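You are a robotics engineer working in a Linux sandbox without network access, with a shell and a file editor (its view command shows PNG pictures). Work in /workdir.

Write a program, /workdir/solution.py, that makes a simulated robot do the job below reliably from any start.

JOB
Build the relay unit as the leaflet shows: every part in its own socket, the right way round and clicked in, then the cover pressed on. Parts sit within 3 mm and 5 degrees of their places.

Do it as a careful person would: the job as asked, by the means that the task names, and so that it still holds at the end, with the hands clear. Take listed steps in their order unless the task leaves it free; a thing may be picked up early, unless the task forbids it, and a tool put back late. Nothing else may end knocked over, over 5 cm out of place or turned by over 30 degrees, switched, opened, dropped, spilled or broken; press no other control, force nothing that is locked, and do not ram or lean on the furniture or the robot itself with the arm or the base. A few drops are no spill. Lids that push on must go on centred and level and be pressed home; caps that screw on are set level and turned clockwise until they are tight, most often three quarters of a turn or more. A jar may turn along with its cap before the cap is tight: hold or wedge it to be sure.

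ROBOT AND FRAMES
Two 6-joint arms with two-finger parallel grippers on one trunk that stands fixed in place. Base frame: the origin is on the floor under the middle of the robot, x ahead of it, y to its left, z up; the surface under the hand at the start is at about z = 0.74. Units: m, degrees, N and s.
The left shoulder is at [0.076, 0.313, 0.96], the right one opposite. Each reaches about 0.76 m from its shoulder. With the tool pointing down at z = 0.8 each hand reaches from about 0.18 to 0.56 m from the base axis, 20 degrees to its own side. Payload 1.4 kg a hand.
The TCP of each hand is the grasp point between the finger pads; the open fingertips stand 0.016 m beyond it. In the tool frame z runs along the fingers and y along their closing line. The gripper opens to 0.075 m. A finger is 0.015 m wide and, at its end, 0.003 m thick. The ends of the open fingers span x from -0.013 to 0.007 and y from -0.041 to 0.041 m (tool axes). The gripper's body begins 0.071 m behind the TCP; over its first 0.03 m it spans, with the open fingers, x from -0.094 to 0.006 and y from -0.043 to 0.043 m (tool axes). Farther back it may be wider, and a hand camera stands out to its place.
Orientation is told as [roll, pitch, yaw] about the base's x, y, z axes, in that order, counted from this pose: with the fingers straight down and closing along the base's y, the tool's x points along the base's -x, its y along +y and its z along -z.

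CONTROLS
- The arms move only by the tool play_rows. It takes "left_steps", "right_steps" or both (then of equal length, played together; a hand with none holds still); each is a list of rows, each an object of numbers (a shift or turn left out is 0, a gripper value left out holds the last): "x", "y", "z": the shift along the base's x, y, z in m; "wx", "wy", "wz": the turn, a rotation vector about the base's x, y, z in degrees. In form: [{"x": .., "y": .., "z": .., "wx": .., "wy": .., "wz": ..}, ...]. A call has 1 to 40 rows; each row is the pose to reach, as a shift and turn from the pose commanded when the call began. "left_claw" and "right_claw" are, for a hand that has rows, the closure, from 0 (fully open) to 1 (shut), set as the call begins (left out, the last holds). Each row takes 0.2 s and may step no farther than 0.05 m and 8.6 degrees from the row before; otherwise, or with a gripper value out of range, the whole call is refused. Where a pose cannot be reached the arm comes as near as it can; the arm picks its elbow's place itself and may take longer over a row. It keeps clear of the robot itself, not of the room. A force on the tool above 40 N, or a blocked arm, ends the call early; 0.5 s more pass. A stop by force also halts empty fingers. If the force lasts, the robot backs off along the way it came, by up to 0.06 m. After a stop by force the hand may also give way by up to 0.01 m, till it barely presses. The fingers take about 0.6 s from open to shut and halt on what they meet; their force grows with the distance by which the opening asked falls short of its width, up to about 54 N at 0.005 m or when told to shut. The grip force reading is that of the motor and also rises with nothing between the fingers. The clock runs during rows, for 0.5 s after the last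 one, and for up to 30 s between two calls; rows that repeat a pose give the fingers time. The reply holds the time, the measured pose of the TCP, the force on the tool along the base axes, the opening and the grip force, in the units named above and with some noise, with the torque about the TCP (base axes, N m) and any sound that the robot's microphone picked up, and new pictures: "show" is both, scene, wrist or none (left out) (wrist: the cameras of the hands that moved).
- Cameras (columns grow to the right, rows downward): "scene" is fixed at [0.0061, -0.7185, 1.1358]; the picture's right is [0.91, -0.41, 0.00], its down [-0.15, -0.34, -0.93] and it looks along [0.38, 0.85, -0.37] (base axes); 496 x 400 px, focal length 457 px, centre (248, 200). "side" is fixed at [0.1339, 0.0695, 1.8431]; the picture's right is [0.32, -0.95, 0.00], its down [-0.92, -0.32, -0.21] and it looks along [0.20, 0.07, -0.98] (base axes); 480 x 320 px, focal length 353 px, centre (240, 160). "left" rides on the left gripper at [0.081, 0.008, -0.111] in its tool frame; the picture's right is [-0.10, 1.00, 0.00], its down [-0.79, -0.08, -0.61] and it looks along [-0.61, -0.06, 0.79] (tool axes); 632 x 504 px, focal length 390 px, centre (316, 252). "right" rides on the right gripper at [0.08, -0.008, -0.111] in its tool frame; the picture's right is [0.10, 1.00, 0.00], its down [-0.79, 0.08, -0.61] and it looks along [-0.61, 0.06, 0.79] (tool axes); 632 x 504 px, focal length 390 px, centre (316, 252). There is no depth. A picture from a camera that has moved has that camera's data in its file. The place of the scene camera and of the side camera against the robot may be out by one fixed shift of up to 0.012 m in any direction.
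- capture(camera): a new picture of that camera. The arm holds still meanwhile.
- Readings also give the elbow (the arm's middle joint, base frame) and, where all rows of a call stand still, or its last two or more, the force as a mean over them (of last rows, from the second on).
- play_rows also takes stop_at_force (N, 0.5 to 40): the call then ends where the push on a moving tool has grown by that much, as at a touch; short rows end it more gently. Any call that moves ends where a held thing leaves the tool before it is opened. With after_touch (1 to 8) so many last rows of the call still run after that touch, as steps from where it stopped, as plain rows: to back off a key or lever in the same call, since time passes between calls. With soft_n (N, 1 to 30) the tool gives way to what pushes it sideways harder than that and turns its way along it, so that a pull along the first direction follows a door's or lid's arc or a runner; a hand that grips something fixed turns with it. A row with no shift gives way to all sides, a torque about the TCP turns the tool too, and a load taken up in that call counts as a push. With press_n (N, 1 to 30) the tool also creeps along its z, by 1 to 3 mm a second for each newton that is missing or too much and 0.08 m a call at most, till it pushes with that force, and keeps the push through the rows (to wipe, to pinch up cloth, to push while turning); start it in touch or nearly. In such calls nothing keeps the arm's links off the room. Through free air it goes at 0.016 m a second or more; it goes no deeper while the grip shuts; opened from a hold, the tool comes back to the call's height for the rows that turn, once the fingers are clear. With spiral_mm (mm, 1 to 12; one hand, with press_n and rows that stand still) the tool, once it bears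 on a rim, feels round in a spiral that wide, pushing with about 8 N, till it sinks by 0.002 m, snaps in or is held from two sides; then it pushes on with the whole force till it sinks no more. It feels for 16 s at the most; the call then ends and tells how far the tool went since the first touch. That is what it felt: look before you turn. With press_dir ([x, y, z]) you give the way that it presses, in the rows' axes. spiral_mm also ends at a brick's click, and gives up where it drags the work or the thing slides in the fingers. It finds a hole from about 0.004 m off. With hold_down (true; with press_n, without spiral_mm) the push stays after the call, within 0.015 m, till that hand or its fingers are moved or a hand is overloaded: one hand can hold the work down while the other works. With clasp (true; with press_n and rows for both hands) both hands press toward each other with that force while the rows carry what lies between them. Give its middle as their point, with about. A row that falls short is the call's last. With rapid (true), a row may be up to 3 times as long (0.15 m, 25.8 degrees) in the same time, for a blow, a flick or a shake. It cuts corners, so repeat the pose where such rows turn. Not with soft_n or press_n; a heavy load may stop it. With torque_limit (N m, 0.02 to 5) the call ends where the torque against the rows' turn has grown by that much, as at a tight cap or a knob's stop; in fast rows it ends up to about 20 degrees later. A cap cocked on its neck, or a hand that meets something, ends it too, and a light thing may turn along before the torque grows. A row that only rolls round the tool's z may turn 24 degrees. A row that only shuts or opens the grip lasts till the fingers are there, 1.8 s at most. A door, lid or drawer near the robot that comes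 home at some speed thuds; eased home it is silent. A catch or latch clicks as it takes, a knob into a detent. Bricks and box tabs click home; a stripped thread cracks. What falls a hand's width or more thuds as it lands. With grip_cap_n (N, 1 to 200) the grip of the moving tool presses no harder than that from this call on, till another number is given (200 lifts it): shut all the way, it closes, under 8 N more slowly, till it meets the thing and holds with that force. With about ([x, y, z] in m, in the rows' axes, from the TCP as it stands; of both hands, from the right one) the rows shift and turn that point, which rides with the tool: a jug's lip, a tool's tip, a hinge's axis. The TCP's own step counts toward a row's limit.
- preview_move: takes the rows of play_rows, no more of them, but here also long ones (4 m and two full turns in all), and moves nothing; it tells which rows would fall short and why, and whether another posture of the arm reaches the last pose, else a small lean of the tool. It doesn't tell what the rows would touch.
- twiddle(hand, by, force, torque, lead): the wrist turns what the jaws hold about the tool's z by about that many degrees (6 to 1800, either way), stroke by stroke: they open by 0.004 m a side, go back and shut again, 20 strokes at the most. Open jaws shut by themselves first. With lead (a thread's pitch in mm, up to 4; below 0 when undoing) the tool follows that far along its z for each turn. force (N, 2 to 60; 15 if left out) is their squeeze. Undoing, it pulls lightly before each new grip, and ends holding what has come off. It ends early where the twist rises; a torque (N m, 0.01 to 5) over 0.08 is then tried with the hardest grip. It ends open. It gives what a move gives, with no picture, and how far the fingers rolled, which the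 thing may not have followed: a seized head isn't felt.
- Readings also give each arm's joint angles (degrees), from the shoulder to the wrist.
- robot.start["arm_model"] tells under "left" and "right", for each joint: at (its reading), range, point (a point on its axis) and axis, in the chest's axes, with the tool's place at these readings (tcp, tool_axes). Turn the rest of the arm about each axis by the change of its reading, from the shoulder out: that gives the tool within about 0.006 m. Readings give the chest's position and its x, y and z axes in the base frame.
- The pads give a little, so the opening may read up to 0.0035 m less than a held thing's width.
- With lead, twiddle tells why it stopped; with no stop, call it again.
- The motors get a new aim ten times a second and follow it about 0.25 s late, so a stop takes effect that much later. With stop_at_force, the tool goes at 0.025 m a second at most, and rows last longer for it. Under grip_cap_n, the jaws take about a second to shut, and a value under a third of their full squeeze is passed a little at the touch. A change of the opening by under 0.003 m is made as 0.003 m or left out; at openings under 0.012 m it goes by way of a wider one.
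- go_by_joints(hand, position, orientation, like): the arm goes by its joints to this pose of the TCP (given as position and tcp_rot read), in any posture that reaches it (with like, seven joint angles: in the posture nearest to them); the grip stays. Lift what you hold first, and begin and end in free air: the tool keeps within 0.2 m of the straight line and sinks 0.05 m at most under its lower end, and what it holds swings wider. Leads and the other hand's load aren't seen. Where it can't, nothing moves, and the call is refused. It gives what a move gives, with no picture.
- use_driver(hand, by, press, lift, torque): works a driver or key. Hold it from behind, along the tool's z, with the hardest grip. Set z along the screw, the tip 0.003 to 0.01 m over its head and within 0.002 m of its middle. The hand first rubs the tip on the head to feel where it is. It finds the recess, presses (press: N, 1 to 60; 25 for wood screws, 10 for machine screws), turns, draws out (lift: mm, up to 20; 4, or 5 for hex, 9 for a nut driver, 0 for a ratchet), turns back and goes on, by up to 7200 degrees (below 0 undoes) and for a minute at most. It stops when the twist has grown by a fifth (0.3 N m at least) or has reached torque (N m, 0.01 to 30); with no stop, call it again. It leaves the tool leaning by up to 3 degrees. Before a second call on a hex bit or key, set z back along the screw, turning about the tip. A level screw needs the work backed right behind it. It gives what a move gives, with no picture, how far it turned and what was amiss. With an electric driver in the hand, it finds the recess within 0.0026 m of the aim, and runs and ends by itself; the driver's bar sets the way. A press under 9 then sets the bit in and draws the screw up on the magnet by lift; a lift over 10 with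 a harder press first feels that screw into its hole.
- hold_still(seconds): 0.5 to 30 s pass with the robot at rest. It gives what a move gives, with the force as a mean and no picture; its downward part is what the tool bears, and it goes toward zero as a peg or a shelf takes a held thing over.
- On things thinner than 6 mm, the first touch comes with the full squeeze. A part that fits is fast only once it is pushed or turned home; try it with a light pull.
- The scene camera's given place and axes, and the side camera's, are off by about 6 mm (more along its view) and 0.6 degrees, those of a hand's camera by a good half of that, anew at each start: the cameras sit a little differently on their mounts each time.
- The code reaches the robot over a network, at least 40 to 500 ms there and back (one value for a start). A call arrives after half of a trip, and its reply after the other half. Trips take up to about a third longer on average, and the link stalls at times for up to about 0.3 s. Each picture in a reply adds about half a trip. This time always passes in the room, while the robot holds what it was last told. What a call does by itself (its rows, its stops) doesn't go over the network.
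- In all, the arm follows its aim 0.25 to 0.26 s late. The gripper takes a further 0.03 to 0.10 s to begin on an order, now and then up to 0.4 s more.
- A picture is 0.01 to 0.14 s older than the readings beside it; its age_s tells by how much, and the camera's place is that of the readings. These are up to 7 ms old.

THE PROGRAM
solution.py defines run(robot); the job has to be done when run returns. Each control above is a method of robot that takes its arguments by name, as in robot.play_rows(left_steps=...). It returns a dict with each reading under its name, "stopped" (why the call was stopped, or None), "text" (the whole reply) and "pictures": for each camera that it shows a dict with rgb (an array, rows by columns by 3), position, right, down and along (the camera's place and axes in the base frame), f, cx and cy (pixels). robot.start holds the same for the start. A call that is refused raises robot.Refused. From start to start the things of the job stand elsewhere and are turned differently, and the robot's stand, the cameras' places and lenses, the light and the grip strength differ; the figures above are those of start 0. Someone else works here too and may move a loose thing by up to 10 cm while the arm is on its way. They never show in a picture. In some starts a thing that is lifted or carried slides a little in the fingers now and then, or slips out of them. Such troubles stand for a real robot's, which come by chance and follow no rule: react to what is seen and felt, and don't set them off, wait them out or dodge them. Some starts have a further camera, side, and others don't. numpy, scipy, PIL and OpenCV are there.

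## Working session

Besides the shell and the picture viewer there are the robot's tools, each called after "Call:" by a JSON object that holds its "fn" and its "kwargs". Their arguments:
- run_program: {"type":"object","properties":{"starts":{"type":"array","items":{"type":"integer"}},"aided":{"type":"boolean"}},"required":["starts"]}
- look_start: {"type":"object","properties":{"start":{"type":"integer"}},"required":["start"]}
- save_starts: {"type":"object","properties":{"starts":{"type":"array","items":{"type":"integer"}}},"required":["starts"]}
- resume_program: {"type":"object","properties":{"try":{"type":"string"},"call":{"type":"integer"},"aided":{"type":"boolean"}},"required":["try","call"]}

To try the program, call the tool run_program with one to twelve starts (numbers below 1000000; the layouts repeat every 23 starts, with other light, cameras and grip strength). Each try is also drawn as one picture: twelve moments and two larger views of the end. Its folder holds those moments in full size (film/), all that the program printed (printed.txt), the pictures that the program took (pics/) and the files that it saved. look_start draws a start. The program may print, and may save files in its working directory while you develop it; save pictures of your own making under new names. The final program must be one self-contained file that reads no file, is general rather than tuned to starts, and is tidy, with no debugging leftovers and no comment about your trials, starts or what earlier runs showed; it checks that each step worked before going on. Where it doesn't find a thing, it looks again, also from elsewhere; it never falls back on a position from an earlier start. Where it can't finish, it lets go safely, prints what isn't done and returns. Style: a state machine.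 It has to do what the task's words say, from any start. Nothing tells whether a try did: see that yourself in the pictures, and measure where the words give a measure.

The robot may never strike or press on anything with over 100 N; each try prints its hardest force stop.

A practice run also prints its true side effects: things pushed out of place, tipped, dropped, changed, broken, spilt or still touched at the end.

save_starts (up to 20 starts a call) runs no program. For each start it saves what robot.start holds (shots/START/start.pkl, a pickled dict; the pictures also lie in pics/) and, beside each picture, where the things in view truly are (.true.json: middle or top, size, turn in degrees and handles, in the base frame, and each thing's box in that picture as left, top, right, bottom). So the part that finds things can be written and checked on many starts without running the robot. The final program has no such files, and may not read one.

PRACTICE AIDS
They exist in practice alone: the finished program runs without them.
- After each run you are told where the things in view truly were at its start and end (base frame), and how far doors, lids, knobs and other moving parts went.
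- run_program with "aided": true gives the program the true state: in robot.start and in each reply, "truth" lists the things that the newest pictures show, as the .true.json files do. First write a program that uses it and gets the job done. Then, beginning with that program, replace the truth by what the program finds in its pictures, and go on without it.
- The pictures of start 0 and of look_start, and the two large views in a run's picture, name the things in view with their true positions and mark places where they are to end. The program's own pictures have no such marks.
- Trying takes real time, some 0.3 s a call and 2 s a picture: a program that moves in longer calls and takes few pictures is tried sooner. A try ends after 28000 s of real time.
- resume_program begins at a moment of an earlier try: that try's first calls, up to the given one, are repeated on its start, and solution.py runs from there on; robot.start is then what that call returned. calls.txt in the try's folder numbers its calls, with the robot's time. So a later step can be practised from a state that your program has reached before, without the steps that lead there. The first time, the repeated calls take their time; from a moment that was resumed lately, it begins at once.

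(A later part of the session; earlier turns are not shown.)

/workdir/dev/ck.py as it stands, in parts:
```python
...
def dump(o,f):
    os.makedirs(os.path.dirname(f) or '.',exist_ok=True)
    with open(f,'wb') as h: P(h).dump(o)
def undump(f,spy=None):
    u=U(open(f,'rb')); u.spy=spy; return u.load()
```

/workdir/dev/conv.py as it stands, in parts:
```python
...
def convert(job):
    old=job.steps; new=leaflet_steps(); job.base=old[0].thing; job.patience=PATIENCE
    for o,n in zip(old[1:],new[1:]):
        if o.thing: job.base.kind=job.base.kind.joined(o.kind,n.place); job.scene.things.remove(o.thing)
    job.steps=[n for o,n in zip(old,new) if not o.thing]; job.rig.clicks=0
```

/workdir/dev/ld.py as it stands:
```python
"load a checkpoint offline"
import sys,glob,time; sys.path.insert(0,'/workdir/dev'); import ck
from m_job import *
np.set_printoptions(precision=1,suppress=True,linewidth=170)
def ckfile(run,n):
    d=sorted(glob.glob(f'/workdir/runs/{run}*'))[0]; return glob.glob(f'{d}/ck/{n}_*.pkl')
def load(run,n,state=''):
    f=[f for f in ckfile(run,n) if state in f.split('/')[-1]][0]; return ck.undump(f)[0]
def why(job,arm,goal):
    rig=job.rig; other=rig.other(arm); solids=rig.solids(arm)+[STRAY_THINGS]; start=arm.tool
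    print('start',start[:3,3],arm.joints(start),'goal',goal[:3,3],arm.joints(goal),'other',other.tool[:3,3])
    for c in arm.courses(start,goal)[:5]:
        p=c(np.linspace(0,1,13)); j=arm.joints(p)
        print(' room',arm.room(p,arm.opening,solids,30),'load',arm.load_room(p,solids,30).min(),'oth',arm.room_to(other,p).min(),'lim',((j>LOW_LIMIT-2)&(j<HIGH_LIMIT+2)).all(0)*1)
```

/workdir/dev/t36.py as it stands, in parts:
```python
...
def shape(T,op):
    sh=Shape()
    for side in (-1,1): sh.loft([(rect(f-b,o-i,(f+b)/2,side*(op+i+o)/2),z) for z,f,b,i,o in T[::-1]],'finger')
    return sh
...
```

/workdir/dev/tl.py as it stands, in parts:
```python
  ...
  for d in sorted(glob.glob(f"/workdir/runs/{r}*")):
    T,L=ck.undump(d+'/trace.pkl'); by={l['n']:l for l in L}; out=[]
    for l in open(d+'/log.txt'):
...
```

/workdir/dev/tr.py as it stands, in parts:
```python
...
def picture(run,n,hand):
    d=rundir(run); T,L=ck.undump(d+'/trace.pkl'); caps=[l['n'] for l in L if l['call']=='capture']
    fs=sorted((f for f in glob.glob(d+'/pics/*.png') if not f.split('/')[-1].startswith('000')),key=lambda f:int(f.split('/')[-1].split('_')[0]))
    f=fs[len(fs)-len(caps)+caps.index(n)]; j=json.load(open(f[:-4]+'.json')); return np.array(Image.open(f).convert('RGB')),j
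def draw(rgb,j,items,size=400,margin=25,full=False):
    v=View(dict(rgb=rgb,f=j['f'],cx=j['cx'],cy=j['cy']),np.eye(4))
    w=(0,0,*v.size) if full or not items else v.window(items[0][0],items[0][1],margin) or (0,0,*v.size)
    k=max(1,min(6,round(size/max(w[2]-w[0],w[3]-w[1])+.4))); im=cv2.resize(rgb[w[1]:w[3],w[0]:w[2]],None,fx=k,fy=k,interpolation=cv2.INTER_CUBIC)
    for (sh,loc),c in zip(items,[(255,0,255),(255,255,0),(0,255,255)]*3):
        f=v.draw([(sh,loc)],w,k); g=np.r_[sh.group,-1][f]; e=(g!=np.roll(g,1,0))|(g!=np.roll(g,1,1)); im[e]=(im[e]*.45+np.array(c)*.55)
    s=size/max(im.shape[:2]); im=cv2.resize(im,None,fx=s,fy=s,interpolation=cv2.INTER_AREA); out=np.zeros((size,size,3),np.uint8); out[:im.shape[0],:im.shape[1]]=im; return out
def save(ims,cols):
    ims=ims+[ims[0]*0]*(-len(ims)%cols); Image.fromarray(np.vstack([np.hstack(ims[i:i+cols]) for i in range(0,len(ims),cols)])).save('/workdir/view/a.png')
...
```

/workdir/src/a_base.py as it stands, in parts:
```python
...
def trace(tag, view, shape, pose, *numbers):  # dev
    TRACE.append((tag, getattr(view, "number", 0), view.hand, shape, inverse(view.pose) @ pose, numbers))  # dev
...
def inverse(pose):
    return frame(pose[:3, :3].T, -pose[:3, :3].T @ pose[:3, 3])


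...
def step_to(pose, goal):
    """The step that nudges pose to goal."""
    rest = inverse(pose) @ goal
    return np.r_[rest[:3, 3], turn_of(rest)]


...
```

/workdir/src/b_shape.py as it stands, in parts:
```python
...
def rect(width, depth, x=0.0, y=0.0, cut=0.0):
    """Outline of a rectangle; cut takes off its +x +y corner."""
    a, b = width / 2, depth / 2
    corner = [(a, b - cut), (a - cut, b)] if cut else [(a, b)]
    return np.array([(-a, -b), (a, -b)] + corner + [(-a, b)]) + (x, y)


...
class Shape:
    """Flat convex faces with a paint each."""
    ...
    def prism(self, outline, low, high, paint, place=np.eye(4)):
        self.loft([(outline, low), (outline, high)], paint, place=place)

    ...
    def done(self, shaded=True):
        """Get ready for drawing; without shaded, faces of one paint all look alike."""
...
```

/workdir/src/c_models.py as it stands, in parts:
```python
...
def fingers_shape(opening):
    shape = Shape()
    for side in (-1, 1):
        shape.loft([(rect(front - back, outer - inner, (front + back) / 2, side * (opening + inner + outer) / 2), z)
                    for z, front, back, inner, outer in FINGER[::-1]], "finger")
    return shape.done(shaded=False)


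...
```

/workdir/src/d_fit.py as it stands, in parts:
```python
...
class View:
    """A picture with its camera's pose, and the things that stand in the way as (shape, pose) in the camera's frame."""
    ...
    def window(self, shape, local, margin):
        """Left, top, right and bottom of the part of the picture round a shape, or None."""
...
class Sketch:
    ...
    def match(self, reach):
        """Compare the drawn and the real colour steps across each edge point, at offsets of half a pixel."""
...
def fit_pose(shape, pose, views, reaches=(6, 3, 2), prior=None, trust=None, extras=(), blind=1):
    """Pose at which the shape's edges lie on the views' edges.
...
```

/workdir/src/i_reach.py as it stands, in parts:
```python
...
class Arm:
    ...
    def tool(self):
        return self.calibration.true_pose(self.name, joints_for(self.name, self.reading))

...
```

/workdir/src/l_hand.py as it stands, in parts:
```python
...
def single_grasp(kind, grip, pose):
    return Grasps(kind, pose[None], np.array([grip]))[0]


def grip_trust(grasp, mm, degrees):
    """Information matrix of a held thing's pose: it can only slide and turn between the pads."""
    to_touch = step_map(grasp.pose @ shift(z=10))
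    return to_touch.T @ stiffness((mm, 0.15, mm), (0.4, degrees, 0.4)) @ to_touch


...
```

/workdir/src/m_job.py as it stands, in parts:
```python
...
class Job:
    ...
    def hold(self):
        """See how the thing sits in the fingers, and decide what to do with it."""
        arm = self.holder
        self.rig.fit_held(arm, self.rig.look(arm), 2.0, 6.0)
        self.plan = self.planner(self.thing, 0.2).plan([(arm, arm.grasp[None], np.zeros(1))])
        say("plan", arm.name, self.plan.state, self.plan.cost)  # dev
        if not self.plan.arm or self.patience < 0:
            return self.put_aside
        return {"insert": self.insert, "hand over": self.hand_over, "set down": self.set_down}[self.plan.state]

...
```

View /workdir/view/a.png

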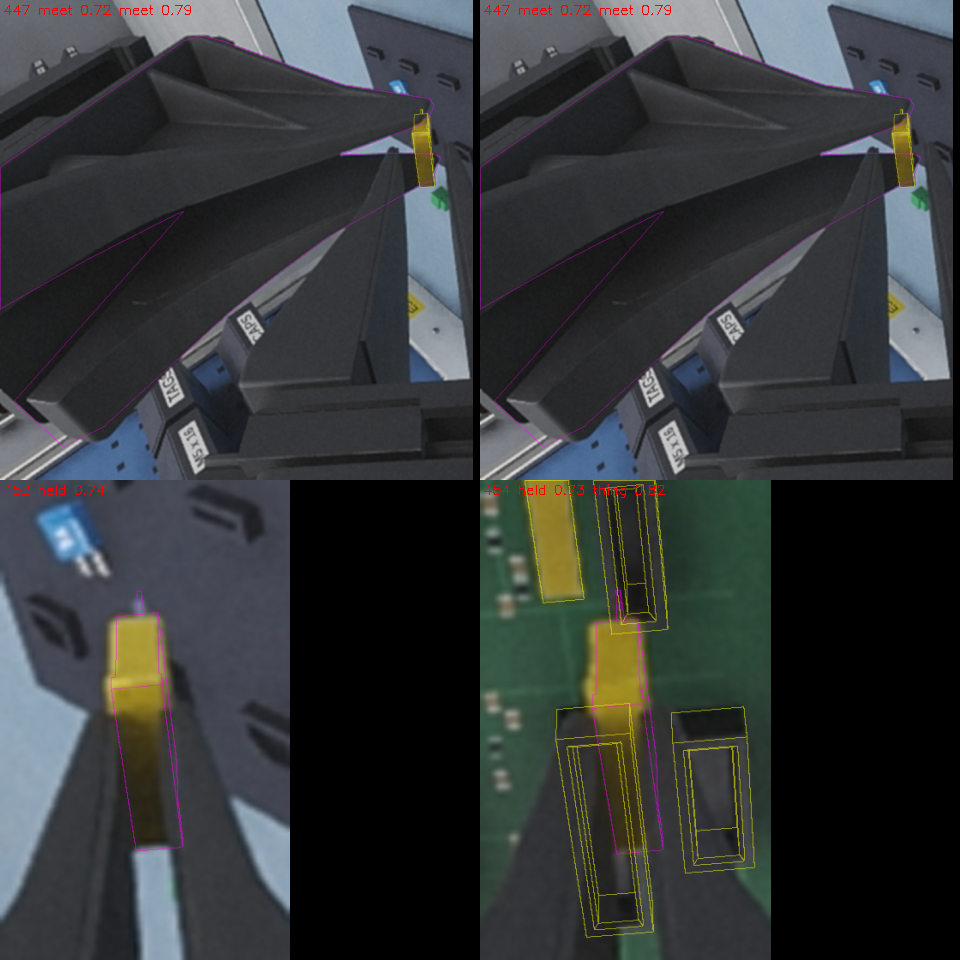

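```bash
cd /workdir; cat src/d_fit.py
```

```text
from c_models import *

# ----------------------------------------------------------------------------- pictures and pose fitting


class View:
    """A picture with its camera's pose, and the things that stand in the way as (shape, pose) in the camera's frame."""

    def __init__(self, picture, pose):
        self.rgb = picture["rgb"]
        self.smooth = cv2.GaussianBlur(self.rgb.astype(np.float32), (0, 0), 0.6)
        self.focal = picture["f"]
        self.centre = np.array([picture["cx"], picture["cy"]]) - 0.5
        self.size = np.array(self.rgb.shape[1::-1])
        self.pose = pose
        self.blockers = []
        self.gain = np.ones(3)
        self.smaller = {}

    def shrunk(self, times):
        """The same view with so many times fewer rows and columns."""
        if times == 1:
            return self
        if times not in self.smaller:
            width, height = self.size // times
            rgb = cv2.resize(self.rgb[:height * times, :width * times], (width, height), interpolation=cv2.INTER_AREA)
            cx, cy = (self.centre + 0.5) / times
            self.smaller[times] = View({"rgb": rgb, "f": self.focal / times, "cx": cx, "cy": cy}, None)
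        small = self.smaller[times]
        small.pose, small.blockers, small.gain = self.pose, self.blockers, self.gain
        return small

    def flatten(self, local):
        return local[..., :2] / np.maximum(local[..., 2:], 1.0) * self.focal + self.centre

    def project(self, points):
        return self.flatten(carry(inverse(self.pose), points))

    def rays(self, pixels):
        flat = (np.asarray(pixels, float) - self.centre) / self.focal
        return np.concatenate([flat, np.ones(flat.shape[:-1] + (1,))], -1) @ self.pose[:3, :3].T

    def ground(self, pixels, height):
        """Where the rays of these pixels meet a level plane."""
        rays = self.rays(pixels)
        return self.pose[:3, 3] + rays * (height - self.pose[2, 3]) / np.minimum(rays[..., 2:], -1e-3)

    def free(self):
        """Mask of the pixels that no blocker covers."""
        small = self.shrunk(4)
        mask = cv2.erode((small.draw(self.blockers, (0, 0, *small.size), 1) < 0).astype(np.uint8), None)
        return cv2.resize(mask, self.size.tolist(), interpolation=cv2.INTER_NEAREST)

    def window(self, shape, local, margin):
        """Left, top, right and bottom of the part of the picture round a shape, or None."""
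        points = carry(local, shape.points)
        pixels = self.flatten(points[points[:, 2] > 20])
        if len(pixels) == 0:
            return None
        low = np.maximum(np.floor(pixels.min(0) - margin), 0).astype(int)
        high = np.minimum(np.ceil(pixels.max(0) + margin), self.size).astype(int)
        return (*low, *high) if (high - low > 8).all() else None

    def draw(self, things, window, fine):
        """Number of the nearest face at each of fine x fine points a pixel (-1: none), for (shape, pose) pairs."""
        left, top, right, bottom = window
        width, height = (right - left) * fine, (bottom - top) * fine
        faces, nearness = np.full((height, width), -1, np.int16), np.zeros((height, width), np.float32)
        columns, rows = np.arange(width, dtype=np.float32), np.arange(height, dtype=np.float32)
        middle, focal = (self.centre - (left, top) + 0.5) * fine - 0.5, self.focal * fine
        first = 0
        for shape, local in things:
            corners, normals = carry(local, shape.corners), shape.normals @ local[:3, :3].T
            offsets = (corners[:, 0] * normals).sum(1)
            flat = corners[..., :2] / np.maximum(corners[..., 2:], 1.0) * focal + middle
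            low = np.maximum(np.ceil(flat.min(1)), 0).astype(int)
            high = np.minimum(np.floor(flat.max(1)) + 1, (width, height)).astype(int)
            shown = np.nonzero((offsets < -1e-6) & (corners[..., 2].min(1) > 10) & (high > low).all(1))[0]
            flat, planes = flat[shown], normals[shown] / offsets[shown, None] / (focal, focal, 1)
            planes[:, 2] -= planes[:, :2] @ middle
            sides = np.roll(flat, -1, 1) - flat
            slopes = sides[..., 0] / np.where(np.abs(sides[..., 1]) < 1e-6, 1, sides[..., 1])
            starts = flat[..., 0] - slopes * flat[..., 1]
            lefts = np.where(sides[..., 1] > 1e-6, starts, -1e12)
            rights = np.where(sides[..., 1] < -1e-6, starts, 1e12)
            for k, (i, (x0, y0), (x1, y1), (a, b, c)) in enumerate(
                    zip(shown.tolist(), low[shown].tolist(), high[shown].tolist(), planes.tolist())):
                x, y = columns[x0:x1], rows[y0:y1, None]
                run = y * slopes[k]
                near = a * x + (b * y + c)
                seen = (x >= (run + lefts[k]).max(1, keepdims=True).astype(np.float32))
                seen &= x <= (run + rights[k]).min(1, keepdims=True).astype(np.float32)
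                seen &= near > nearness[y0:y1, x0:x1]
                np.copyto(nearness[y0:y1, x0:x1], near, where=seen)
                np.copyto(faces[y0:y1, x0:x1], first + i, where=seen)
            first += len(shape.corners)
        return faces


def sample(image, x, y):
    return cv2.remap(image, x.astype(np.float32), y.astype(np.float32), cv2.INTER_LINEAR,
                     borderMode=cv2.BORDER_REPLICATE)


class Sketch:
    """A shape drawn into a view, and how well the picture's edges match its edges at each small offset."""

    HALF = 4
    TAPER = np.exp(-0.5 * (np.arange(-HALF, HALF + 1) / 3.0) ** 2).astype(np.float32)
    NOISE = 150.0
    FLOOR = 0.04

    def __init__(self, view, shape, pose, reach, learn, extras=()):
        self.view, self.shape, self.count = view, shape, 0
        back = inverse(view.pose)
        self.local = back @ pose
        self.window = view.window(shape, self.local, reach + 6)
        if self.window is None:
            return
        left, top, right, bottom = self.window
        self.fine = 3 if (right - left) * (bottom - top) < 30000 else 2 if reach < 5 else 1
        self.things = [(shape, self.local)] + [(other, back @ place) for other, place in extras] + view.blockers
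        self.faces = view.draw(self.things, self.window, self.fine)
        self.real = view.smooth[top:bottom, left:right]
        self.colour_in(learn)
        self.find_edges(reach)
        if self.count:
            self.match(reach)

    def colour_in(self, learn):
        """Colour each group of faces: by its paint or, with learn, as the picture shows it."""
        firsts = np.cumsum([0] + [len(shape.group_paint) for shape, _ in self.things])
        total, self.own = firsts[-1], firsts[1]
        self.group = np.concatenate([shape.group + first for (shape, _), first in zip(self.things, firsts)] + [[total]])
        self.paints = np.array([PAINT[paint] for shape, _ in self.things for paint in shape.group_paint], float)
        rise = np.concatenate([shape.group_normal @ (self.view.pose @ local)[2, :3] for shape, local in self.things])
        palette = self.paints * self.view.gain * (0.66 + 0.34 * np.clip(rise, -0.3, 1))[:, None]
        self.labels = labels = self.group[self.faces[self.fine // 2::self.fine, self.fine // 2::self.fine]].astype(np.int16)
        self.pure = cv2.erode(labels, None) == cv2.dilate(labels, None)
        if learn:
            weights, flat = np.where(self.pure, 1.0, 0.05).ravel(), labels.ravel()
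            sums = np.stack([np.bincount(flat, weights * self.real[..., c].ravel(), total + 1) for c in range(3)], 1)
            palette = (sums[:-1] + 0.1 * palette) / (np.bincount(flat, weights, total + 1)[:-1, None] + 0.1)
        self.palette = palette
        table = np.zeros((total + 1, 4), np.uint8)
        table[:-1] = np.c_[np.clip(palette, 0, 255), np.full(total, 255)]
        drawn = table[self.group].view(np.uint32)[:, 0][self.faces].view(np.uint8).reshape(*self.faces.shape, 4)
        drawn = cv2.resize(drawn, self.real.shape[1::-1], interpolation=cv2.INTER_AREA)
        self.drawn = cv2.GaussianBlur(drawn.astype(np.float32), (0, 0), 0.8)

    def find_edges(self, reach):
        """Pick points along the shape's visible edges."""
        shape, view = self.shape, self.view
        start, end = carry(self.local, shape.edge_from), carry(self.local, shape.edge_to)
        facing = ((shape.normals[shape.edge_face] @ self.local[:3, :3].T) * start).sum(1) < 0
        along = view.flatten(end) - view.flatten(start)
        lengths = np.linalg.norm(along, axis=1) * (facing & (start[:, 2] > 10) & (end[:, 2] > 10))
        self.spacing = float(np.clip(lengths.sum() / 2500, 2.5, 9))
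        counts = np.clip((lengths / self.spacing).astype(int), lengths > 3, 150)
        edge = np.repeat(np.arange(len(counts)), counts)
        index = np.arange(len(edge)) - np.repeat(np.cumsum(counts) - counts, counts)
        share = ((index + 1) / (counts[edge] + 1))[:, None]
        pixels = view.flatten(start[edge] + share * (end - start)[edge])
        normals = unit(along[edge])[:, ::-1] * (-1, 1)
        keep = ((pixels > 4) & (pixels < view.size - 5)).all(1)

        def face_at(offset):
            x, y = ((pixels + offset * normals - self.window[:2] + 0.5) * self.fine).astype(int).T
            return self.faces[np.clip(y, 0, self.faces.shape[0] - 1), np.clip(x, 0, self.faces.shape[1] - 1)]

        gap = 0.15 + 0.7 / self.fine
        inner, outer = face_at(-gap), face_at(gap)
        keep &= (inner == shape.edge_face[edge]) & (self.group[inner] != self.group[outer])
        blocker = len(self.group) - 1 - sum(len(other.corners) for other, _ in view.blockers)
        keep &= face_at(-2.5) < blocker
        kept = np.nonzero(keep)[0]
        twins = shape.edge_name[edge] * 400 + np.where(
            (shape.edge_to - shape.edge_from)[edge] @ (1, 0.37, 0.11) > 0, index, counts[edge] - 1 - index)
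        kept = kept[np.unique(twins[kept], return_index=True)[1]]
        self.edge, self.share, self.count = edge[kept], share[kept], len(kept)
        self.pixels, self.normals = pixels[kept], normals[kept]
        self.points = shape.edge_from[self.edge] + self.share * (shape.edge_to - shape.edge_from)[self.edge]

    def match(self, reach):
        """Compare the drawn and the real colour steps across each edge point, at offsets of half a pixel."""
        half, wide = self.HALF, int(2 * reach)
        self.offsets = np.arange(-wide, wide + 1) * 0.5

        def across(image, origin, steps, lateral):
            spots = (self.pixels - origin + lateral * self.normals[:, ::-1] * (1, -1))[:, None]
            spots = spots + self.normals[:, None] * (np.arange(-steps, steps + 1) * 0.5)[:, None]
            return sample(image, spots[..., 0], spots[..., 1])

        real = sum(across(self.view.smooth, 0, wide + half + 1, side) for side in (-0.7, 0.7)) / 2
        drawn = across(self.drawn, self.window[:2], half + 1, 0)
        open_ends = 255.1 - drawn[:, [0, -1], 3]
        lean = (open_ends[:, 1] / open_ends.sum(1))[:, None, None]
        ground = (1 - lean) * real[:, :2 * wide + 1] + lean * real[:, -2 * wide - 1:]
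        real_step, drawn_step = real[:, 2:] - real[:, :-2], drawn[:, 2:] - drawn[:, :-2]
        colour, cover = drawn_step[..., :3], drawn_step[..., 3] / 255
        windows = sliding_window_view(real_step, 2 * half + 1, axis=1)
        common = np.einsum("ndct,ntc->nd", windows, colour * self.TAPER[:, None])
        common -= (np.einsum("ndct,nt->ndc", windows, cover * self.TAPER) * ground).sum(2)
        real_power = sliding_window_view((real_step ** 2).sum(2), 2 * half + 1, axis=1) @ self.TAPER
        drawn_power = ((colour ** 2).sum(2) @ self.TAPER)[:, None] + (cover ** 2 @ self.TAPER)[:, None] * (ground ** 2).sum(2)
        drawn_power -= 2 * np.einsum("ndc,nc->nd", ground, np.einsum("ntc,nt->nc", colour, cover * self.TAPER))
        drawn_power = np.maximum(drawn_power, 0)
        balance = (4 * real_power * drawn_power / ((real_power + drawn_power) ** 2 + 1)) ** 0.15
        agreement = balance * common / np.sqrt((real_power + self.NOISE) * (drawn_power + self.NOISE))
        self.likeness = np.exp(6 * (agreement - 1))
        self.strength = drawn_power[:, wide] / (drawn_power[:, wide] + 4 * self.NOISE)

    def slopes(self, pose):
        """Offsets of the edge points at another pose, and their derivatives by a step of that pose."""
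        local = inverse(self.view.pose) @ pose
        points = carry(local, self.points)
        offsets = ((self.view.flatten(points) - self.pixels) * self.normals).sum(1)
        pull = np.c_[self.normals, -(self.normals * points[:, :2]).sum(1) / points[:, 2]]
        pull = (pull * self.view.focal / points[:, 2:]) @ local[:3, :3]
        return offsets, np.c_[pull, np.cross(self.points, pull)]

    def pulls(self, offsets, spread):
        """For each edge point: how far off the matching edge lies, and how surely there is one."""
        gaps = self.offsets - offsets[:, None]
        near = np.exp(-0.5 * (gaps / spread) ** 2)
        weights = self.likeness * near
        mass = weights.sum(1) + 1e-12
        return (weights * gaps).sum(1) / mass, mass / (mass + self.FLOOR * 5 * spread)


class Fit:
    """A fitted pose; info is its information matrix, quality the share of the expected edges that was found."""

    def __init__(self, pose, info, quality, sketches):
        self.pose, self.info, self.quality, self.sketches = pose, info, quality, sketches
        self.count = sum(sketch.count for sketch in sketches)


def fit_pose(shape, pose, views, reaches=(6, 3, 2), prior=None, trust=None, extras=(), blind=1):
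    """Pose at which the shape's edges lie on the views' edges.

    Each reach is one pass that looks so many pixels across the edges; the first blind passes use the paints' own
    colours. prior is the pose expected beforehand, trust its information matrix.
    """
    prior = pose if prior is None else prior
    trust = stiffness(30, 20) if trust is None else trust
    info, quality, sketches = np.zeros((6, 6)), 0.0, []
    for number, reach in enumerate(reaches):
        times = math.ceil(reach / 6)
        reach /= times
        sketches = [Sketch(view.shrunk(times), shape, pose, reach, number >= blind, extras) for view in views]
        sketches = [sketch for sketch in sketches if sketch.count >= 8]
        if not sketches:
            return Fit(pose, np.zeros((6, 6)), 0.0, [])
        for spread in np.geomspace(reach * 0.6, max(0.6, reach * 0.15), 9):
            info, push, found, wanted = np.zeros((6, 6)), np.zeros(6), 0.0, 1e-9
            for sketch in sketches:
                offsets, slopes = sketch.slopes(pose)
                gaps, sure = sketch.pulls(offsets, spread)
                weights = sure ** 2 / (0.3 + spread ** 2)
                info += (slopes.T * weights) @ slopes
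                push += slopes.T @ (weights * gaps) * (1 + 0.25 / spread ** 2)
                found += sure @ sketch.strength
                wanted += sketch.strength.sum()
            pose = nudge(pose, np.linalg.solve(info + trust, push + trust @ step_to(pose, prior)))
            quality = found / wanted
    return Fit(pose, info, quality, sketches)
```

```bash
cd /workdir; cat > dev/t50.py <<'E'
import glob,re,numpy as np
for d in sorted(glob.glob('/workdir/runs/032*')):
    tot=[];kind='';out=[]
    for l in open(d+'/log.txt'):
        m=re.match(r'\[(\d+)\] \d+s (\w+) ?(.*)',l)
        if m:
            kind=m[3]
            if m[2]=='push' and 'fuse' in kind: out.append(f"{m[1]} w{w} {np.round(tot,1).tolist()} sum {sum(tot):.1f}")
        if l.startswith(' gripped'): tot=[]; w=l.split()[3]
        if l.startswith(' held'): tot.append(float(re.findall(r'-?\d+\.?\d*',l)[5]))
    print(d); print('\n'.join(x[:60]+' .. '+x[-10:] for x in out))
E
python dev/t50.py; python dev/tr.py 032_start0 372 445 500 580 z=250 tag=held m=12 c=4; cp view/a.png view/b.png; python dev/tr.py 032_start3 405 460 672 872 z=250 tag=held m=12 c=4; python -c "
from PIL import Image;import numpy as np
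Image.fromarray(np.vstack([np.array(Image.open('/workdir/view/'+f)) for f in('b.png','a.png')])).resize((1500,750)).save('/workdir/view/a.png')"
```

```text
Traceback (most recent call last):
  File "/workdir/dev/t50.py", line 8, in <module>
    if m[2]=='push' and 'fuse' in kind: out.append(f"{m[1]} w{w} {np.round(tot,1).tolist()} sum {sum(tot):.1f}")
                                                              ^
NameError: name 'w' is not defined
```

View /workdir/view/a.png

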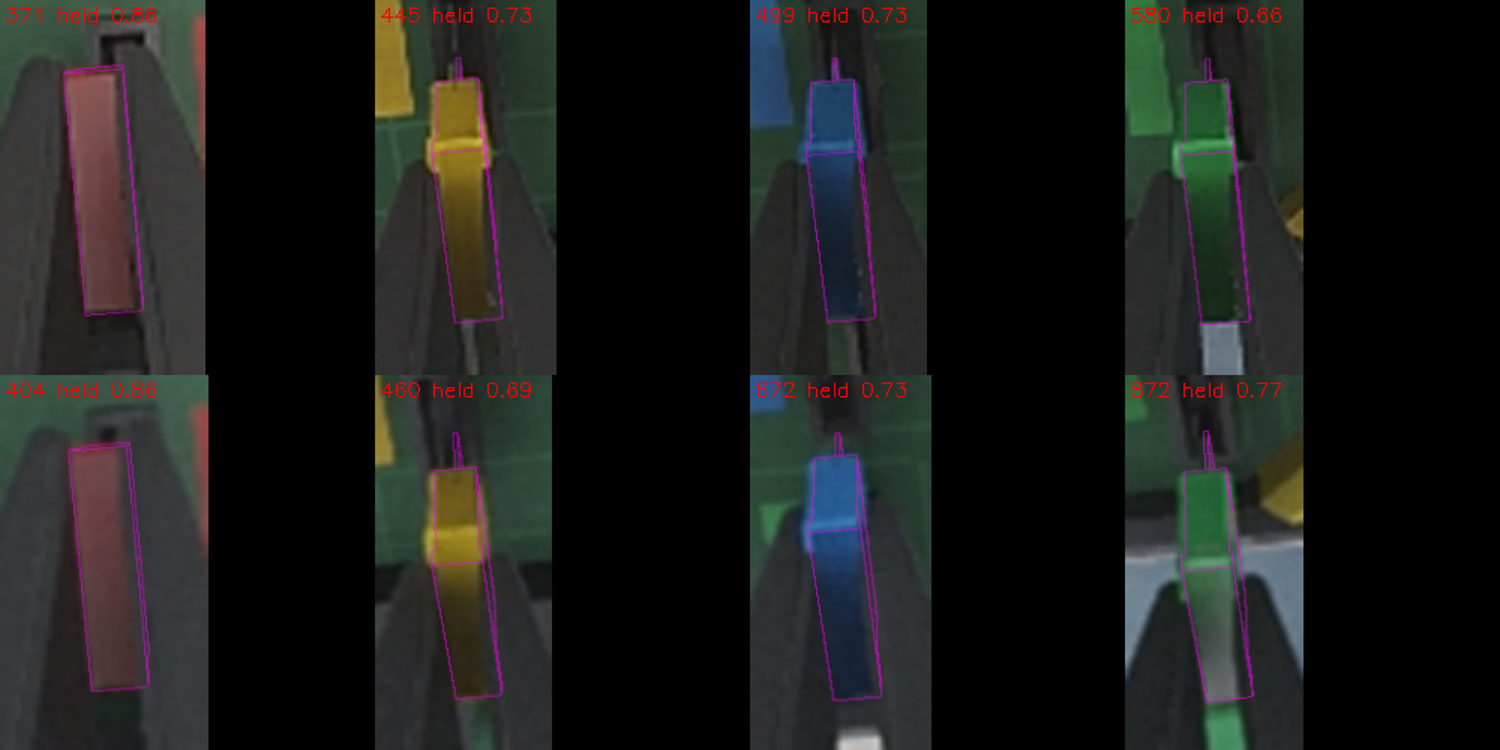

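```bash
cd /workdir; sed -n 1,100p src/b_shape.py; sed -i "s/if l.startswith(' gripped')/if 'gripped' in l[:9]/; s/w=l.split()\[3\]/w=l.split()[3]/; s/if l.startswith(' held')/if l.strip().startswith('held')/" dev/t50.py; python dev/t50.py
```

```text
from a_base import *

# ----------------------------------------------------------------------------- shapes


def rect(width, depth, x=0.0, y=0.0, cut=0.0):
    """Outline of a rectangle; cut takes off its +x +y corner."""
    a, b = width / 2, depth / 2
    corner = [(a, b - cut), (a - cut, b)] if cut else [(a, b)]
    return np.array([(-a, -b), (a, -b)] + corner + [(-a, b)]) + (x, y)


def disc(radius, x=0.0, y=0.0, phase=0.5):
    angles = (np.arange(8) + phase) * math.pi / 4
    return np.c_[x + radius * np.cos(angles), y + radius * np.sin(angles)]


def grow(outline, by):
    """A convex outline with every side moved outward."""
    sides = unit(np.roll(outline, -1, 0) - outline)
    out = np.c_[sides[:, 1], -sides[:, 0]]
    before = np.roll(out, 1, 0)
    return outline + by * (out + before) / (1 + (out * before).sum(1, keepdims=True))


class Shape:
    """Flat convex faces with a paint each."""

    def __init__(self):
        self.polygons, self.paints = [], []

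    def face(self, points, paint):
        points = np.asarray(points, float)
        self.polygons.append(points[np.minimum(np.arange(8), len(points) - 1)])
        self.paints.append(paint)

    def patch(self, outline, z, paint, place=np.eye(4)):
        """A printed mark: a face that lies just above the plane z."""
        self.face(carry(place, np.c_[outline, np.full(len(outline), z + 0.03)]), paint)

    def loft(self, levels, paint, caps=True, place=np.eye(4)):
        """Join outlines, each given with its height, by side faces."""
        rings = [carry(place, np.c_[outline, np.full(len(outline), z)]) for outline, z in levels]
        for low, high in zip(rings, rings[1:]):
            for i in range(len(low)):
                self.face([low[i - 1], low[i], high[i], high[i - 1]], paint)
        if caps:
            self.face(rings[0][::-1], paint)
            self.face(rings[-1], paint)

    def prism(self, outline, low, high, paint, place=np.eye(4)):
        self.loft([(outline, low), (outline, high)], paint, place=place)

    def block(self, width, depth, low, high, bevel, paint):
        """A box with bevelled edges."""
        def ring(a, b, cut):
            half = np.array([(cut - a, -b), (a - cut, -b), (a, cut - b), (a, b - cut)])
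            return np.r_[half, -half]

        inner, outer = ring(width / 2 - bevel, depth / 2 - bevel, 0.02), ring(width / 2, depth / 2, bevel)
        self.loft([(inner, low), (outer, low + bevel), (outer, high - bevel), (inner, high)], paint)

    def socket(self, bore, low, high, wall, lead, paint):
        """A wall round a hole whose mouth is widened by lead."""
        outer = grow(bore, wall)
        self.loft([(outer, low), (outer, high), (grow(bore, lead), high), (bore, high - lead), (bore, low)],
                  paint, caps=False)

    def add(self, other, place=np.eye(4)):
        self.polygons += [carry(place, polygon) for polygon in other.polygons]
        self.paints += other.paints
        return self

    def done(self, shaded=True):
        """Get ready for drawing; without shaded, faces of one paint all look alike."""
        self.corners = np.array(self.polygons)
        after = np.roll(self.corners, -1, 1)
        self.normals = unit(np.cross(self.corners, after).sum(1))
        keys = [(paint, *np.round(normal * 4 * shaded).astype(int)) for paint, normal in zip(self.paints, self.normals)]
        names = list(dict.fromkeys(keys))
        self.group = np.array([names.index(key) for key in keys])
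        self.group_paint = [name[0] for name in names]
        self.group_normal = self.normals[[keys.index(name) for name in names]]
        real = np.linalg.norm(after - self.corners, axis=2) > 1e-6
        self.edge_face = np.nonzero(real)[0]
        self.edge_from, self.edge_to = self.corners[real], after[real]
        middles = np.round((self.edge_from + self.edge_to) * 10).astype(int)
        self.edge_name = np.unique(middles, axis=0, return_inverse=True)[1].ravel()
        self.points = np.unique(np.round(self.edge_from, 2), axis=0)
        self.low, self.high = self.points.min(0), self.points.max(0)
        self.middle = (self.low + self.high) / 2
        return self


class Solid:
    """A convex body for collision checks, given by the four corners of its foot and the four of its top."""

    SIDES = np.array([(0, 3, 2, 1), (4, 5, 6, 7), (0, 1, 5, 4), (1, 2, 6, 5), (2, 3, 7, 6), (3, 0, 4, 7)])

    def __init__(self, corners):Traceback (most recent call last):
  File "/workdir/dev/t50.py", line 8, in <module>
    if m[2]=='push' and 'fuse' in kind: out.append(f"{m[1]} w{w} {np.round(tot,1).tolist()} sum {sum(tot):.1f}")
                                                              ^
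NameError: name 'w' is not defined
```

```bash
cd /workdir; grep -m2 gripped runs/032_start0/log.txt | cat -A | cut -c1-60; sed -i "s/'gripped' in l\[:9\]/'gripped' in l/" dev/t50.py; python dev/t50.py; grep -n "def trace" -A8 src/a_base.py
```

```text
    gripped 23.50 of 23.90 off [-0.6 -0.7 -0.3  0.3 -0.2 -0.
    gripped 29.10 of 29.00 off [ 1.3 -0.1  0.4 -0.3  0.1 -0.
/workdir/runs/032_start0
377 w4.50 [-3.0, -0.3, 0.4, 0.0, 0.1, -0.0] sum -2.8 .. ] sum -2.8
449 w4.50 [-2.6, -0.2, -0.2, 0.1, -0.4] sum -3.3 .. ] sum -3.3
505 w4.50 [-3.9, 0.4, -0.3, -0.2, -0.3, 0.1, -0.3] sum -4.5 .. ] sum -4.5
584 w4.50 [-3.0, -0.5, -0.3, 0.1, -0.2, 0.1, 0.3, -1.1] sum  .. ] sum -4.6
/workdir/runs/032_start2
377 w4.50 [1.9, -0.2, 0.0, 0.0, 0.1] sum 1.8 .. 1] sum 1.8
431 w4.50 [-3.3, 0.4, 0.3, -0.0, 0.2, 0.2, 0.1] sum -2.1 .. ] sum -2.1
/workdir/runs/032_start3
410 w4.50 [-4.7, 0.7, 0.6, -0.4, 0.9, -0.1] sum -3.0 .. ] sum -3.0
466 w4.50 [-5.7, -6.2, -2.2, -1.8, -0.7, -0.7, -0.4, 0.6] su ..  sum -17.1
484 w4.50 [-5.7, -6.2, -2.2, -1.8, -0.7, -0.7, -0.4, 0.6, 0. ..  sum -15.4
502 w4.50 [-5.7, -6.2, -2.2, -1.8, -0.7, -0.7, -0.4, 0.6, 0. ..  sum -13.4
522 w4.50 [-5.7, -6.2, -2.2, -1.8, -0.7, -0.7, -0.4, 0.6, 0. ..  sum -12.6
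540 w4.50 [-5.7, -6.2, -2.2, -1.8, -0.7, -0.7, -0.4, 0.6, 0. ..  sum -12.2
558 w4.50 [-5.7, -6.2, -2.2, -1.8, -0.7, -0.7, -0.4, 0.6, 0. ..  sum -12.4
597 w4.50 [-5.0, -0.9, -0.8, -0.4, -0.1] sum -7.2 .. ] sum -7.2
613 w4.50 [-5.0, -0.9, -0.8, -0.4, -0.1, -0.1, 0.7, -0.1, -0 .. ] sum -6.9
629 w4.50 [-5.0, -0.9, -0.8, -0.4, -0.1, -0.1, 0.7, -0.1, -0 .. ] sum -6.3
676 w4.50 [-3.9, 0.0, -0.2, -0.7] sum -4.8 .. ] sum -4.8
876 w4.50 [-3.4, -0.0, -0.5, 0.1, 0.4] sum -3.4 .. ] sum -3.4
/workdir/runs/032_start7
398 w4.50 [-2.1, -0.1, -0.6, 0.6, -0.3, -0.5, 1.3, -0.6, 0.2 .. ] sum -2.1
585 w4.50 [-4.5, -1.2, -0.9, -0.1, -0.6] sum -7.3 .. ] sum -7.3
613 w4.50 [-4.5, -1.2, -0.9, -0.1, -0.6, -0.6, -0.9, 0.8, 0. .. ] sum -7.3
12:def trace(tag, view, shape, pose, *numbers):  # dev
13-    TRACE.append((tag, getattr(view, "number", 0), view.hand, shape, inverse(view.pose) @ pose, numbers))  # dev
14-def say(*words):  # dev
15-    print("   ", *(f"{word:.2f}" if isinstance(word, float) else word for word in words), file=open("log.txt", "a"))  # dev
16-
17-# ----------------------------------------------------------------------------- frames (mm, degrees)
18-
19-TABLE = 740.0
20-UP = np.array([0.0, 0.0, 1.0])
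```

```bash
cd /workdir; cat > dev/t51.py <<'E'
"dataset of edge-on fuses"
from ld import *
import re,pickle,json
from PIL import Image
data=[]
for d in sorted(glob.glob('/workdir/runs/032*')):
    run=d.split('/')[-1]; T,L=ck.undump(d+'/trace.pkl'); caps=[l['n'] for l in L if l['call']=='capture']
    fs=sorted((f for f in glob.glob(d+'/pics/*.png') if not f.split('/')[-1].startswith('000')),key=lambda f:int(f.split('/')[-1].split('_')[0]))
    st=[(int(m[1]),m[2],m[3]) for m in (re.match(r'\[(\d+)\] \d+s (\w+) ?(.*)',l) for l in open(d+'/log.txt')) if m]
    for i,(n,s,k) in enumerate(st):
        if s=='hold' and 'fuse' in k and st[i-1][1] in('hand_over','pick'):
            job=load(run,n,'hold'); arm=job.holder
            end=st[i+2][0] if st[i+1][1]=='insert' else n+1
            ns=[t[1] for t in T if t[0]=='held' and n<t[1]<=end]; ns=sorted(set(ns[:2]+ns[-2:-1]))
            for c in ns:
                f=fs[len(fs)-len(caps)+caps.index(c)]; j=json.load(open(f[:-4]+'.json'))
                data.append(dict(run=run,n=c,first=n,colour=k.split()[0],rgb=np.array(Image.open(f).convert('RGB')),f=j['f'],cx=j['cx'],cy=j['cy'],mount=arm.mount,opening=arm.opening,gain=arm.gain,grasp=arm.grasp.pose,grip=arm.grasp.grip,tool=arm.tool,after=st[i-1][1]))
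pickle.dump(data,open('/workdir/dev/fuses.pkl','wb')); print(len(data),[(d['run'][-1],d['n'],int(d['grip']),d['after'][0]) for d in data])
E
cd dev; python t51.py; cat > t52.py <<'E'
from ld import *
import pickle,tr
data=pickle.load(open('/workdir/dev/fuses.pkl','rb'))
def view_of(d):
    v=View(d,d['tool']@inverse(d['mount'])); v.tool=d['tool']; v.blockers=[(fingers_shape(round(2*d['opening'])/2),d['mount']),(PALM,d['mount'])]; v.gain=d['gain']; return v
def shape_of(colour,p):
    s=Shape(); s.prism(rect(p['bl'],p['bt']),p['b0'],p['c0'],colour); s.prism(rect(p['cl'],p['ct']),p['c0'],p['c1'],colour)
    for x in (-p['x'],p['x']): s.prism(rect(p['w'],p['t'],x),0,p['b0'],'metal')
    return s.done()
P=dict(bl=17.9,bt=3.9,b0=6.6,c0=17.2,cl=19,ct=4.5,c1=19,x=4.72,w=5.25,t=.4)
def fit(d,p,reaches=(8,4,2),deg=6,maker=shape_of):
    v=view_of(d); kind=FUSES[d['colour']]; g=single_grasp(kind,d['grip'],d['grasp']); prior=v.tool@inverse(g.pose); sh=maker(d['colour'],p)
    f=fit_pose(sh,prior,[v],reaches,prior,grip_trust(g,2,deg)); return f,step_to(g.pose,inverse(f.pose)@v.tool)/STEP_UNITS,v,sh
if __name__=='__main__':
    ims=[]
    for d in [d for d in data if d['grip']==1 and d['n']==d['first']+1][:12]:
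        f,s,v,sh=fit(d,P,(4,2),0.1); w=v.window(sh,inverse(v.pose)@f.pose,8); im=d['rgb'][w[1]:w[3],w[0]:w[2]]; k=6
        im=cv2.resize(im,None,fx=k,fy=k,interpolation=cv2.INTER_CUBIC); fa=v.draw([(sh,inverse(v.pose)@f.pose)],w,k); g=np.r_[sh.group,-1][fa]; e=(g!=np.roll(g,1,0))|(g!=np.roll(g,1,1)); im[e]=(255,0,255)
        o=np.zeros((560,240,3),np.uint8); o[:im.shape[0],:im.shape[1]]=im[:560,:240]; ims.append(o)
    tr.save(ims,6)
E
python t52.py
```

```text
70 [('0', 350, 0, 'p'), ('0', 367, 1, 'h'), ('0', 369, 1, 'h'), ('0', 375, 1, 'h'), ('0', 397, 0, 'p'), ('0', 421, 0, 'p'), ('0', 441, 1, 'h'), ('0', 443, 1, 'h'), ('0', 447, 1, 'h'), ('0', 471, 0, 'p'), ('0', 493, 1, 'h'), ('0', 495, 1, 'h'), ('0', 503, 1, 'h'), ('0', 526, 0, 'p'), ('0', 550, 0, 'p'), ('0', 570, 1, 'h'), ('0', 572, 1, 'h'), ('0', 582, 1, 'h'), ('2', 324, 0, 'p'), ('2', 350, 0, 'p'), ('2', 369, 1, 'h'), ('2', 371, 1, 'h'), ('2', 375, 1, 'h'), ('2', 397, 0, 'p'), ('2', 419, 1, 'h'), ('2', 421, 1, 'h'), ('2', 429, 1, 'h'), ('2', 471, 0, 'p'), ('2', 492, 0, 'p'), ('3', 351, 0, 'p'), ('3', 377, 0, 'p'), ('3', 400, 1, 'h'), ('3', 402, 1, 'h'), ('3', 408, 1, 'h'), ('3', 433, 0, 'p'), ('3', 452, 1, 'h'), ('3', 454, 1, 'h'), ('3', 464, 1, 'h'), ('3', 588, 1, 'p'), ('3', 591, 1, 'p'), ('3', 595, 1, 'p'), ('3', 651, 0, 'p'), ('3', 670, 1, 'h'), ('3', 672, 1, 'h'), ('3', 674, 1, 'h'), ('3', 750, 0, 'p'), ('3', 785, 1, 'h'), ('3', 817, 0, 'p'), ('3', 842, 0, 'p'), ('3', 868, 1, 'h'), ('3', 870, 1, 'h'), ('3', 874, 1, 'h'), ('7', 359, 0, 'p'), ('7', 382, 1, 'h'), ('7', 384, 1, 'h'), ('7', 396, 1, 'h'), ('7', 527, 0, 'p'), ('7', 557, 0, 'p'), ('7', 577, 1, 'h'), ('7', 579, 1, 'h'), ('7', 583, 1, 'h'), ('7', 707, 0, 'p'), ('7', 730, 0, 'p'), ('7', 754, 0, 'p'), ('7', 777, 0, 'p'), ('7', 798, 0, 'p'), ('7', 822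, 0, 'p'), ('7', 845, 0, 'p'), ('7', 872, 0, 'p'), ('7', 897, 0, 'p')]
```

View /workdir/view/a.png

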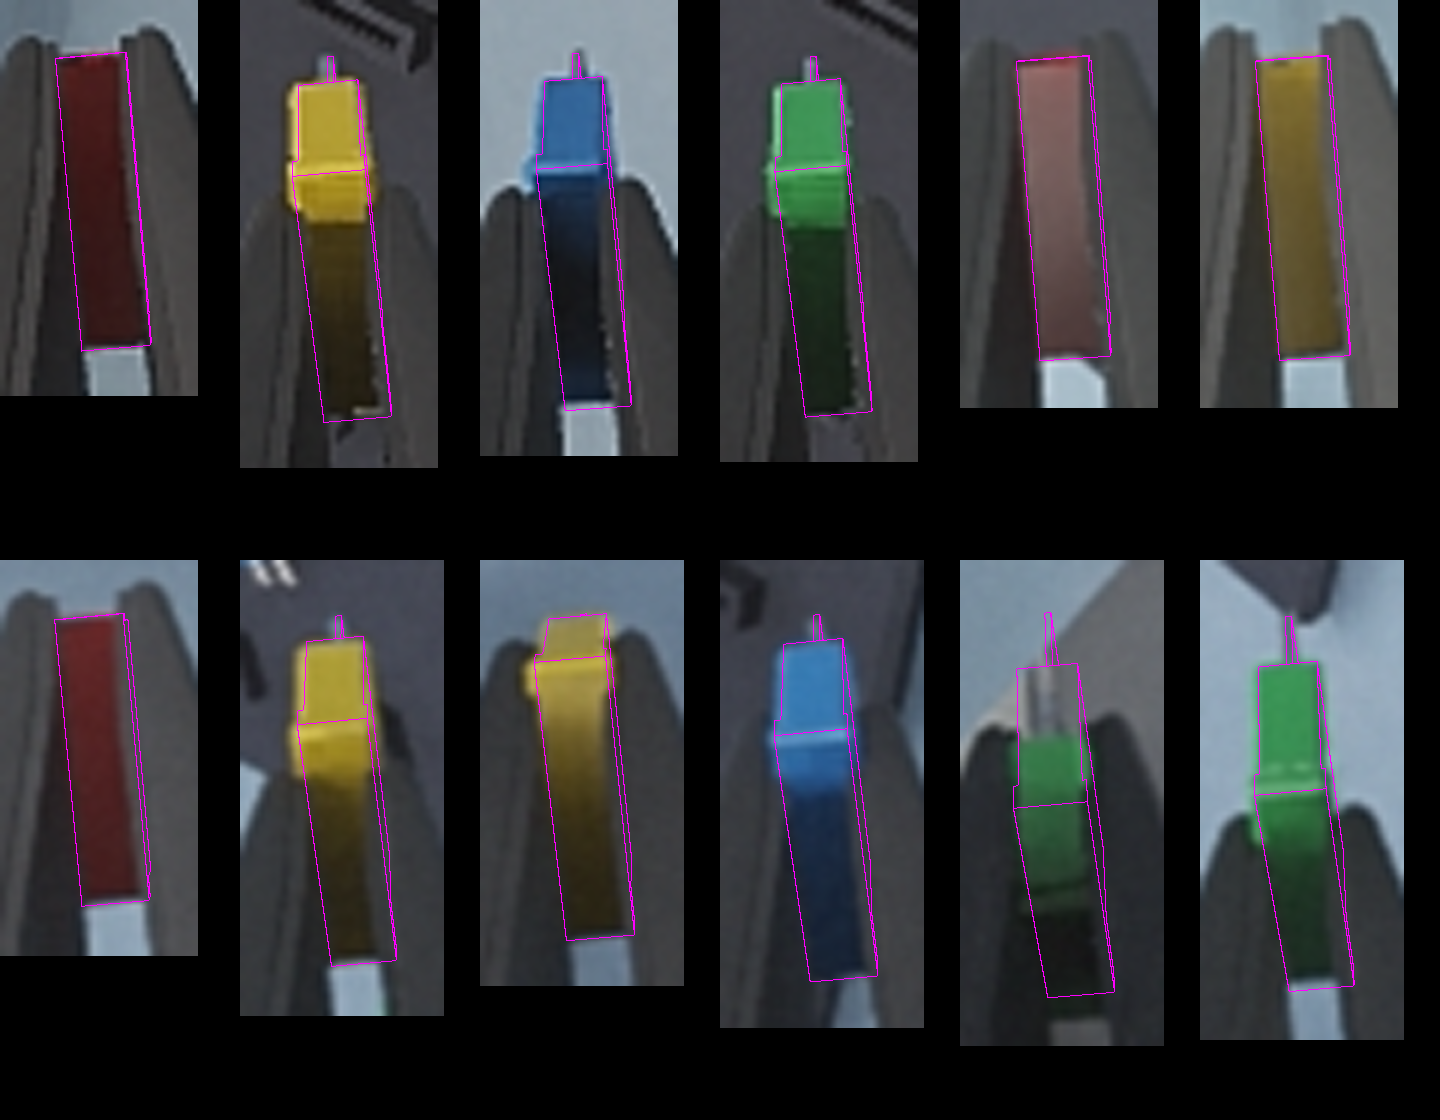

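```bash
cd /workdir/dev; cat > t53.py <<'E'
from t52 import *
A=[d for d in data if d['grip']==1 and d['n'] not in(785,) and d['after']=='hand_over'][::2]; B=[d for d in data if d['grip']==0 and d['n']<700 and d['n'] not in (471,492)][:14]
def score(p): return np.mean([fit(d,p,(4,2,2),0.3)[0].quality for d in A]),np.mean([fit(d,p,(4,2,2),6)[0].quality for d in B])
p=dict(P,bt=4.4,ct=5.1); best=score(p); print(score(P),best)
for step in (.4,.2):
    for k in ('bt','ct','bl','cl','c0','b0','c1','t','x','w'):
        for sg in (1,-1):
            moved_=False
            while True:
                q=dict(p); q[k]=round(q[k]+sg*step,2)
                if q[k]<=0.05: break
                s=score(q)
                if sum(s)>sum(best)+.001: p,best,moved_=q,s,True
                else: break
            if moved_: break
    print(p,np.round(best,3)*100)
for name,q in (('old',P),('new',p)):
    print(name,np.array([fit(d,q)[1][4] for d in data if d['grip']==1]))
E
time python t53.py
```

```text
(np.float64(0.7609713478090723), np.float64(0.7962249068912949)) (np.float64(0.8046339678220469), np.float64(0.8001696840185784))
{'bl': 18.3, 'bt': 4.8, 'b0': 6.6, 'c0': 17.6, 'cl': 18.6, 'ct': 5.1, 'c1': 19, 'x': 4.72, 'w': 4.85, 't': 0.8} [82.9 80. ]
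{'bl': 18.1, 'bt': 4.6, 'b0': 6.6, 'c0': 17.8, 'cl': 18.6, 'ct': 5.1, 'c1': 19, 'x': 4.72, 'w': 4.85, 't': 0.8} [83.  80.7]
old [-2.5  0.9 -2.7 -2.6 -2.8 -2.6 -3.9 -2.6 -3.7 -3.  -3.5  2.6  1.9  0.3  0.4  0.1 -1.6 -0.3 -3.7  1.1  0.3 -5.7  0.2 -0.3  0.6 -0.7 -0.5 -3.9 -3.6 -3.8  1.  -3.3 -1.7
  1.3 -2.1 -2.4 -2.6 -0.1  0.3 -5.9]
new [ 1.7  1.5 -0.4 -1.1 -1.7 -1.3 -2.  -1.7 -2.6 -1.6 -2.1 -2.1  0.2  1.4  1.4  2.3  0.5  1.5  1.2  0.9  0.5 -4.  -0.9 -5.2 -3.1 -4.5 -5.  -2.2 -2.1 -2.2 -1.4 -1.9 -1.
  2.2 -1.  -1.7 -1.5  0.7  0.2 -5.1]
real	0m21.010s
user	0m18.782s
sys	0m2.328s
```

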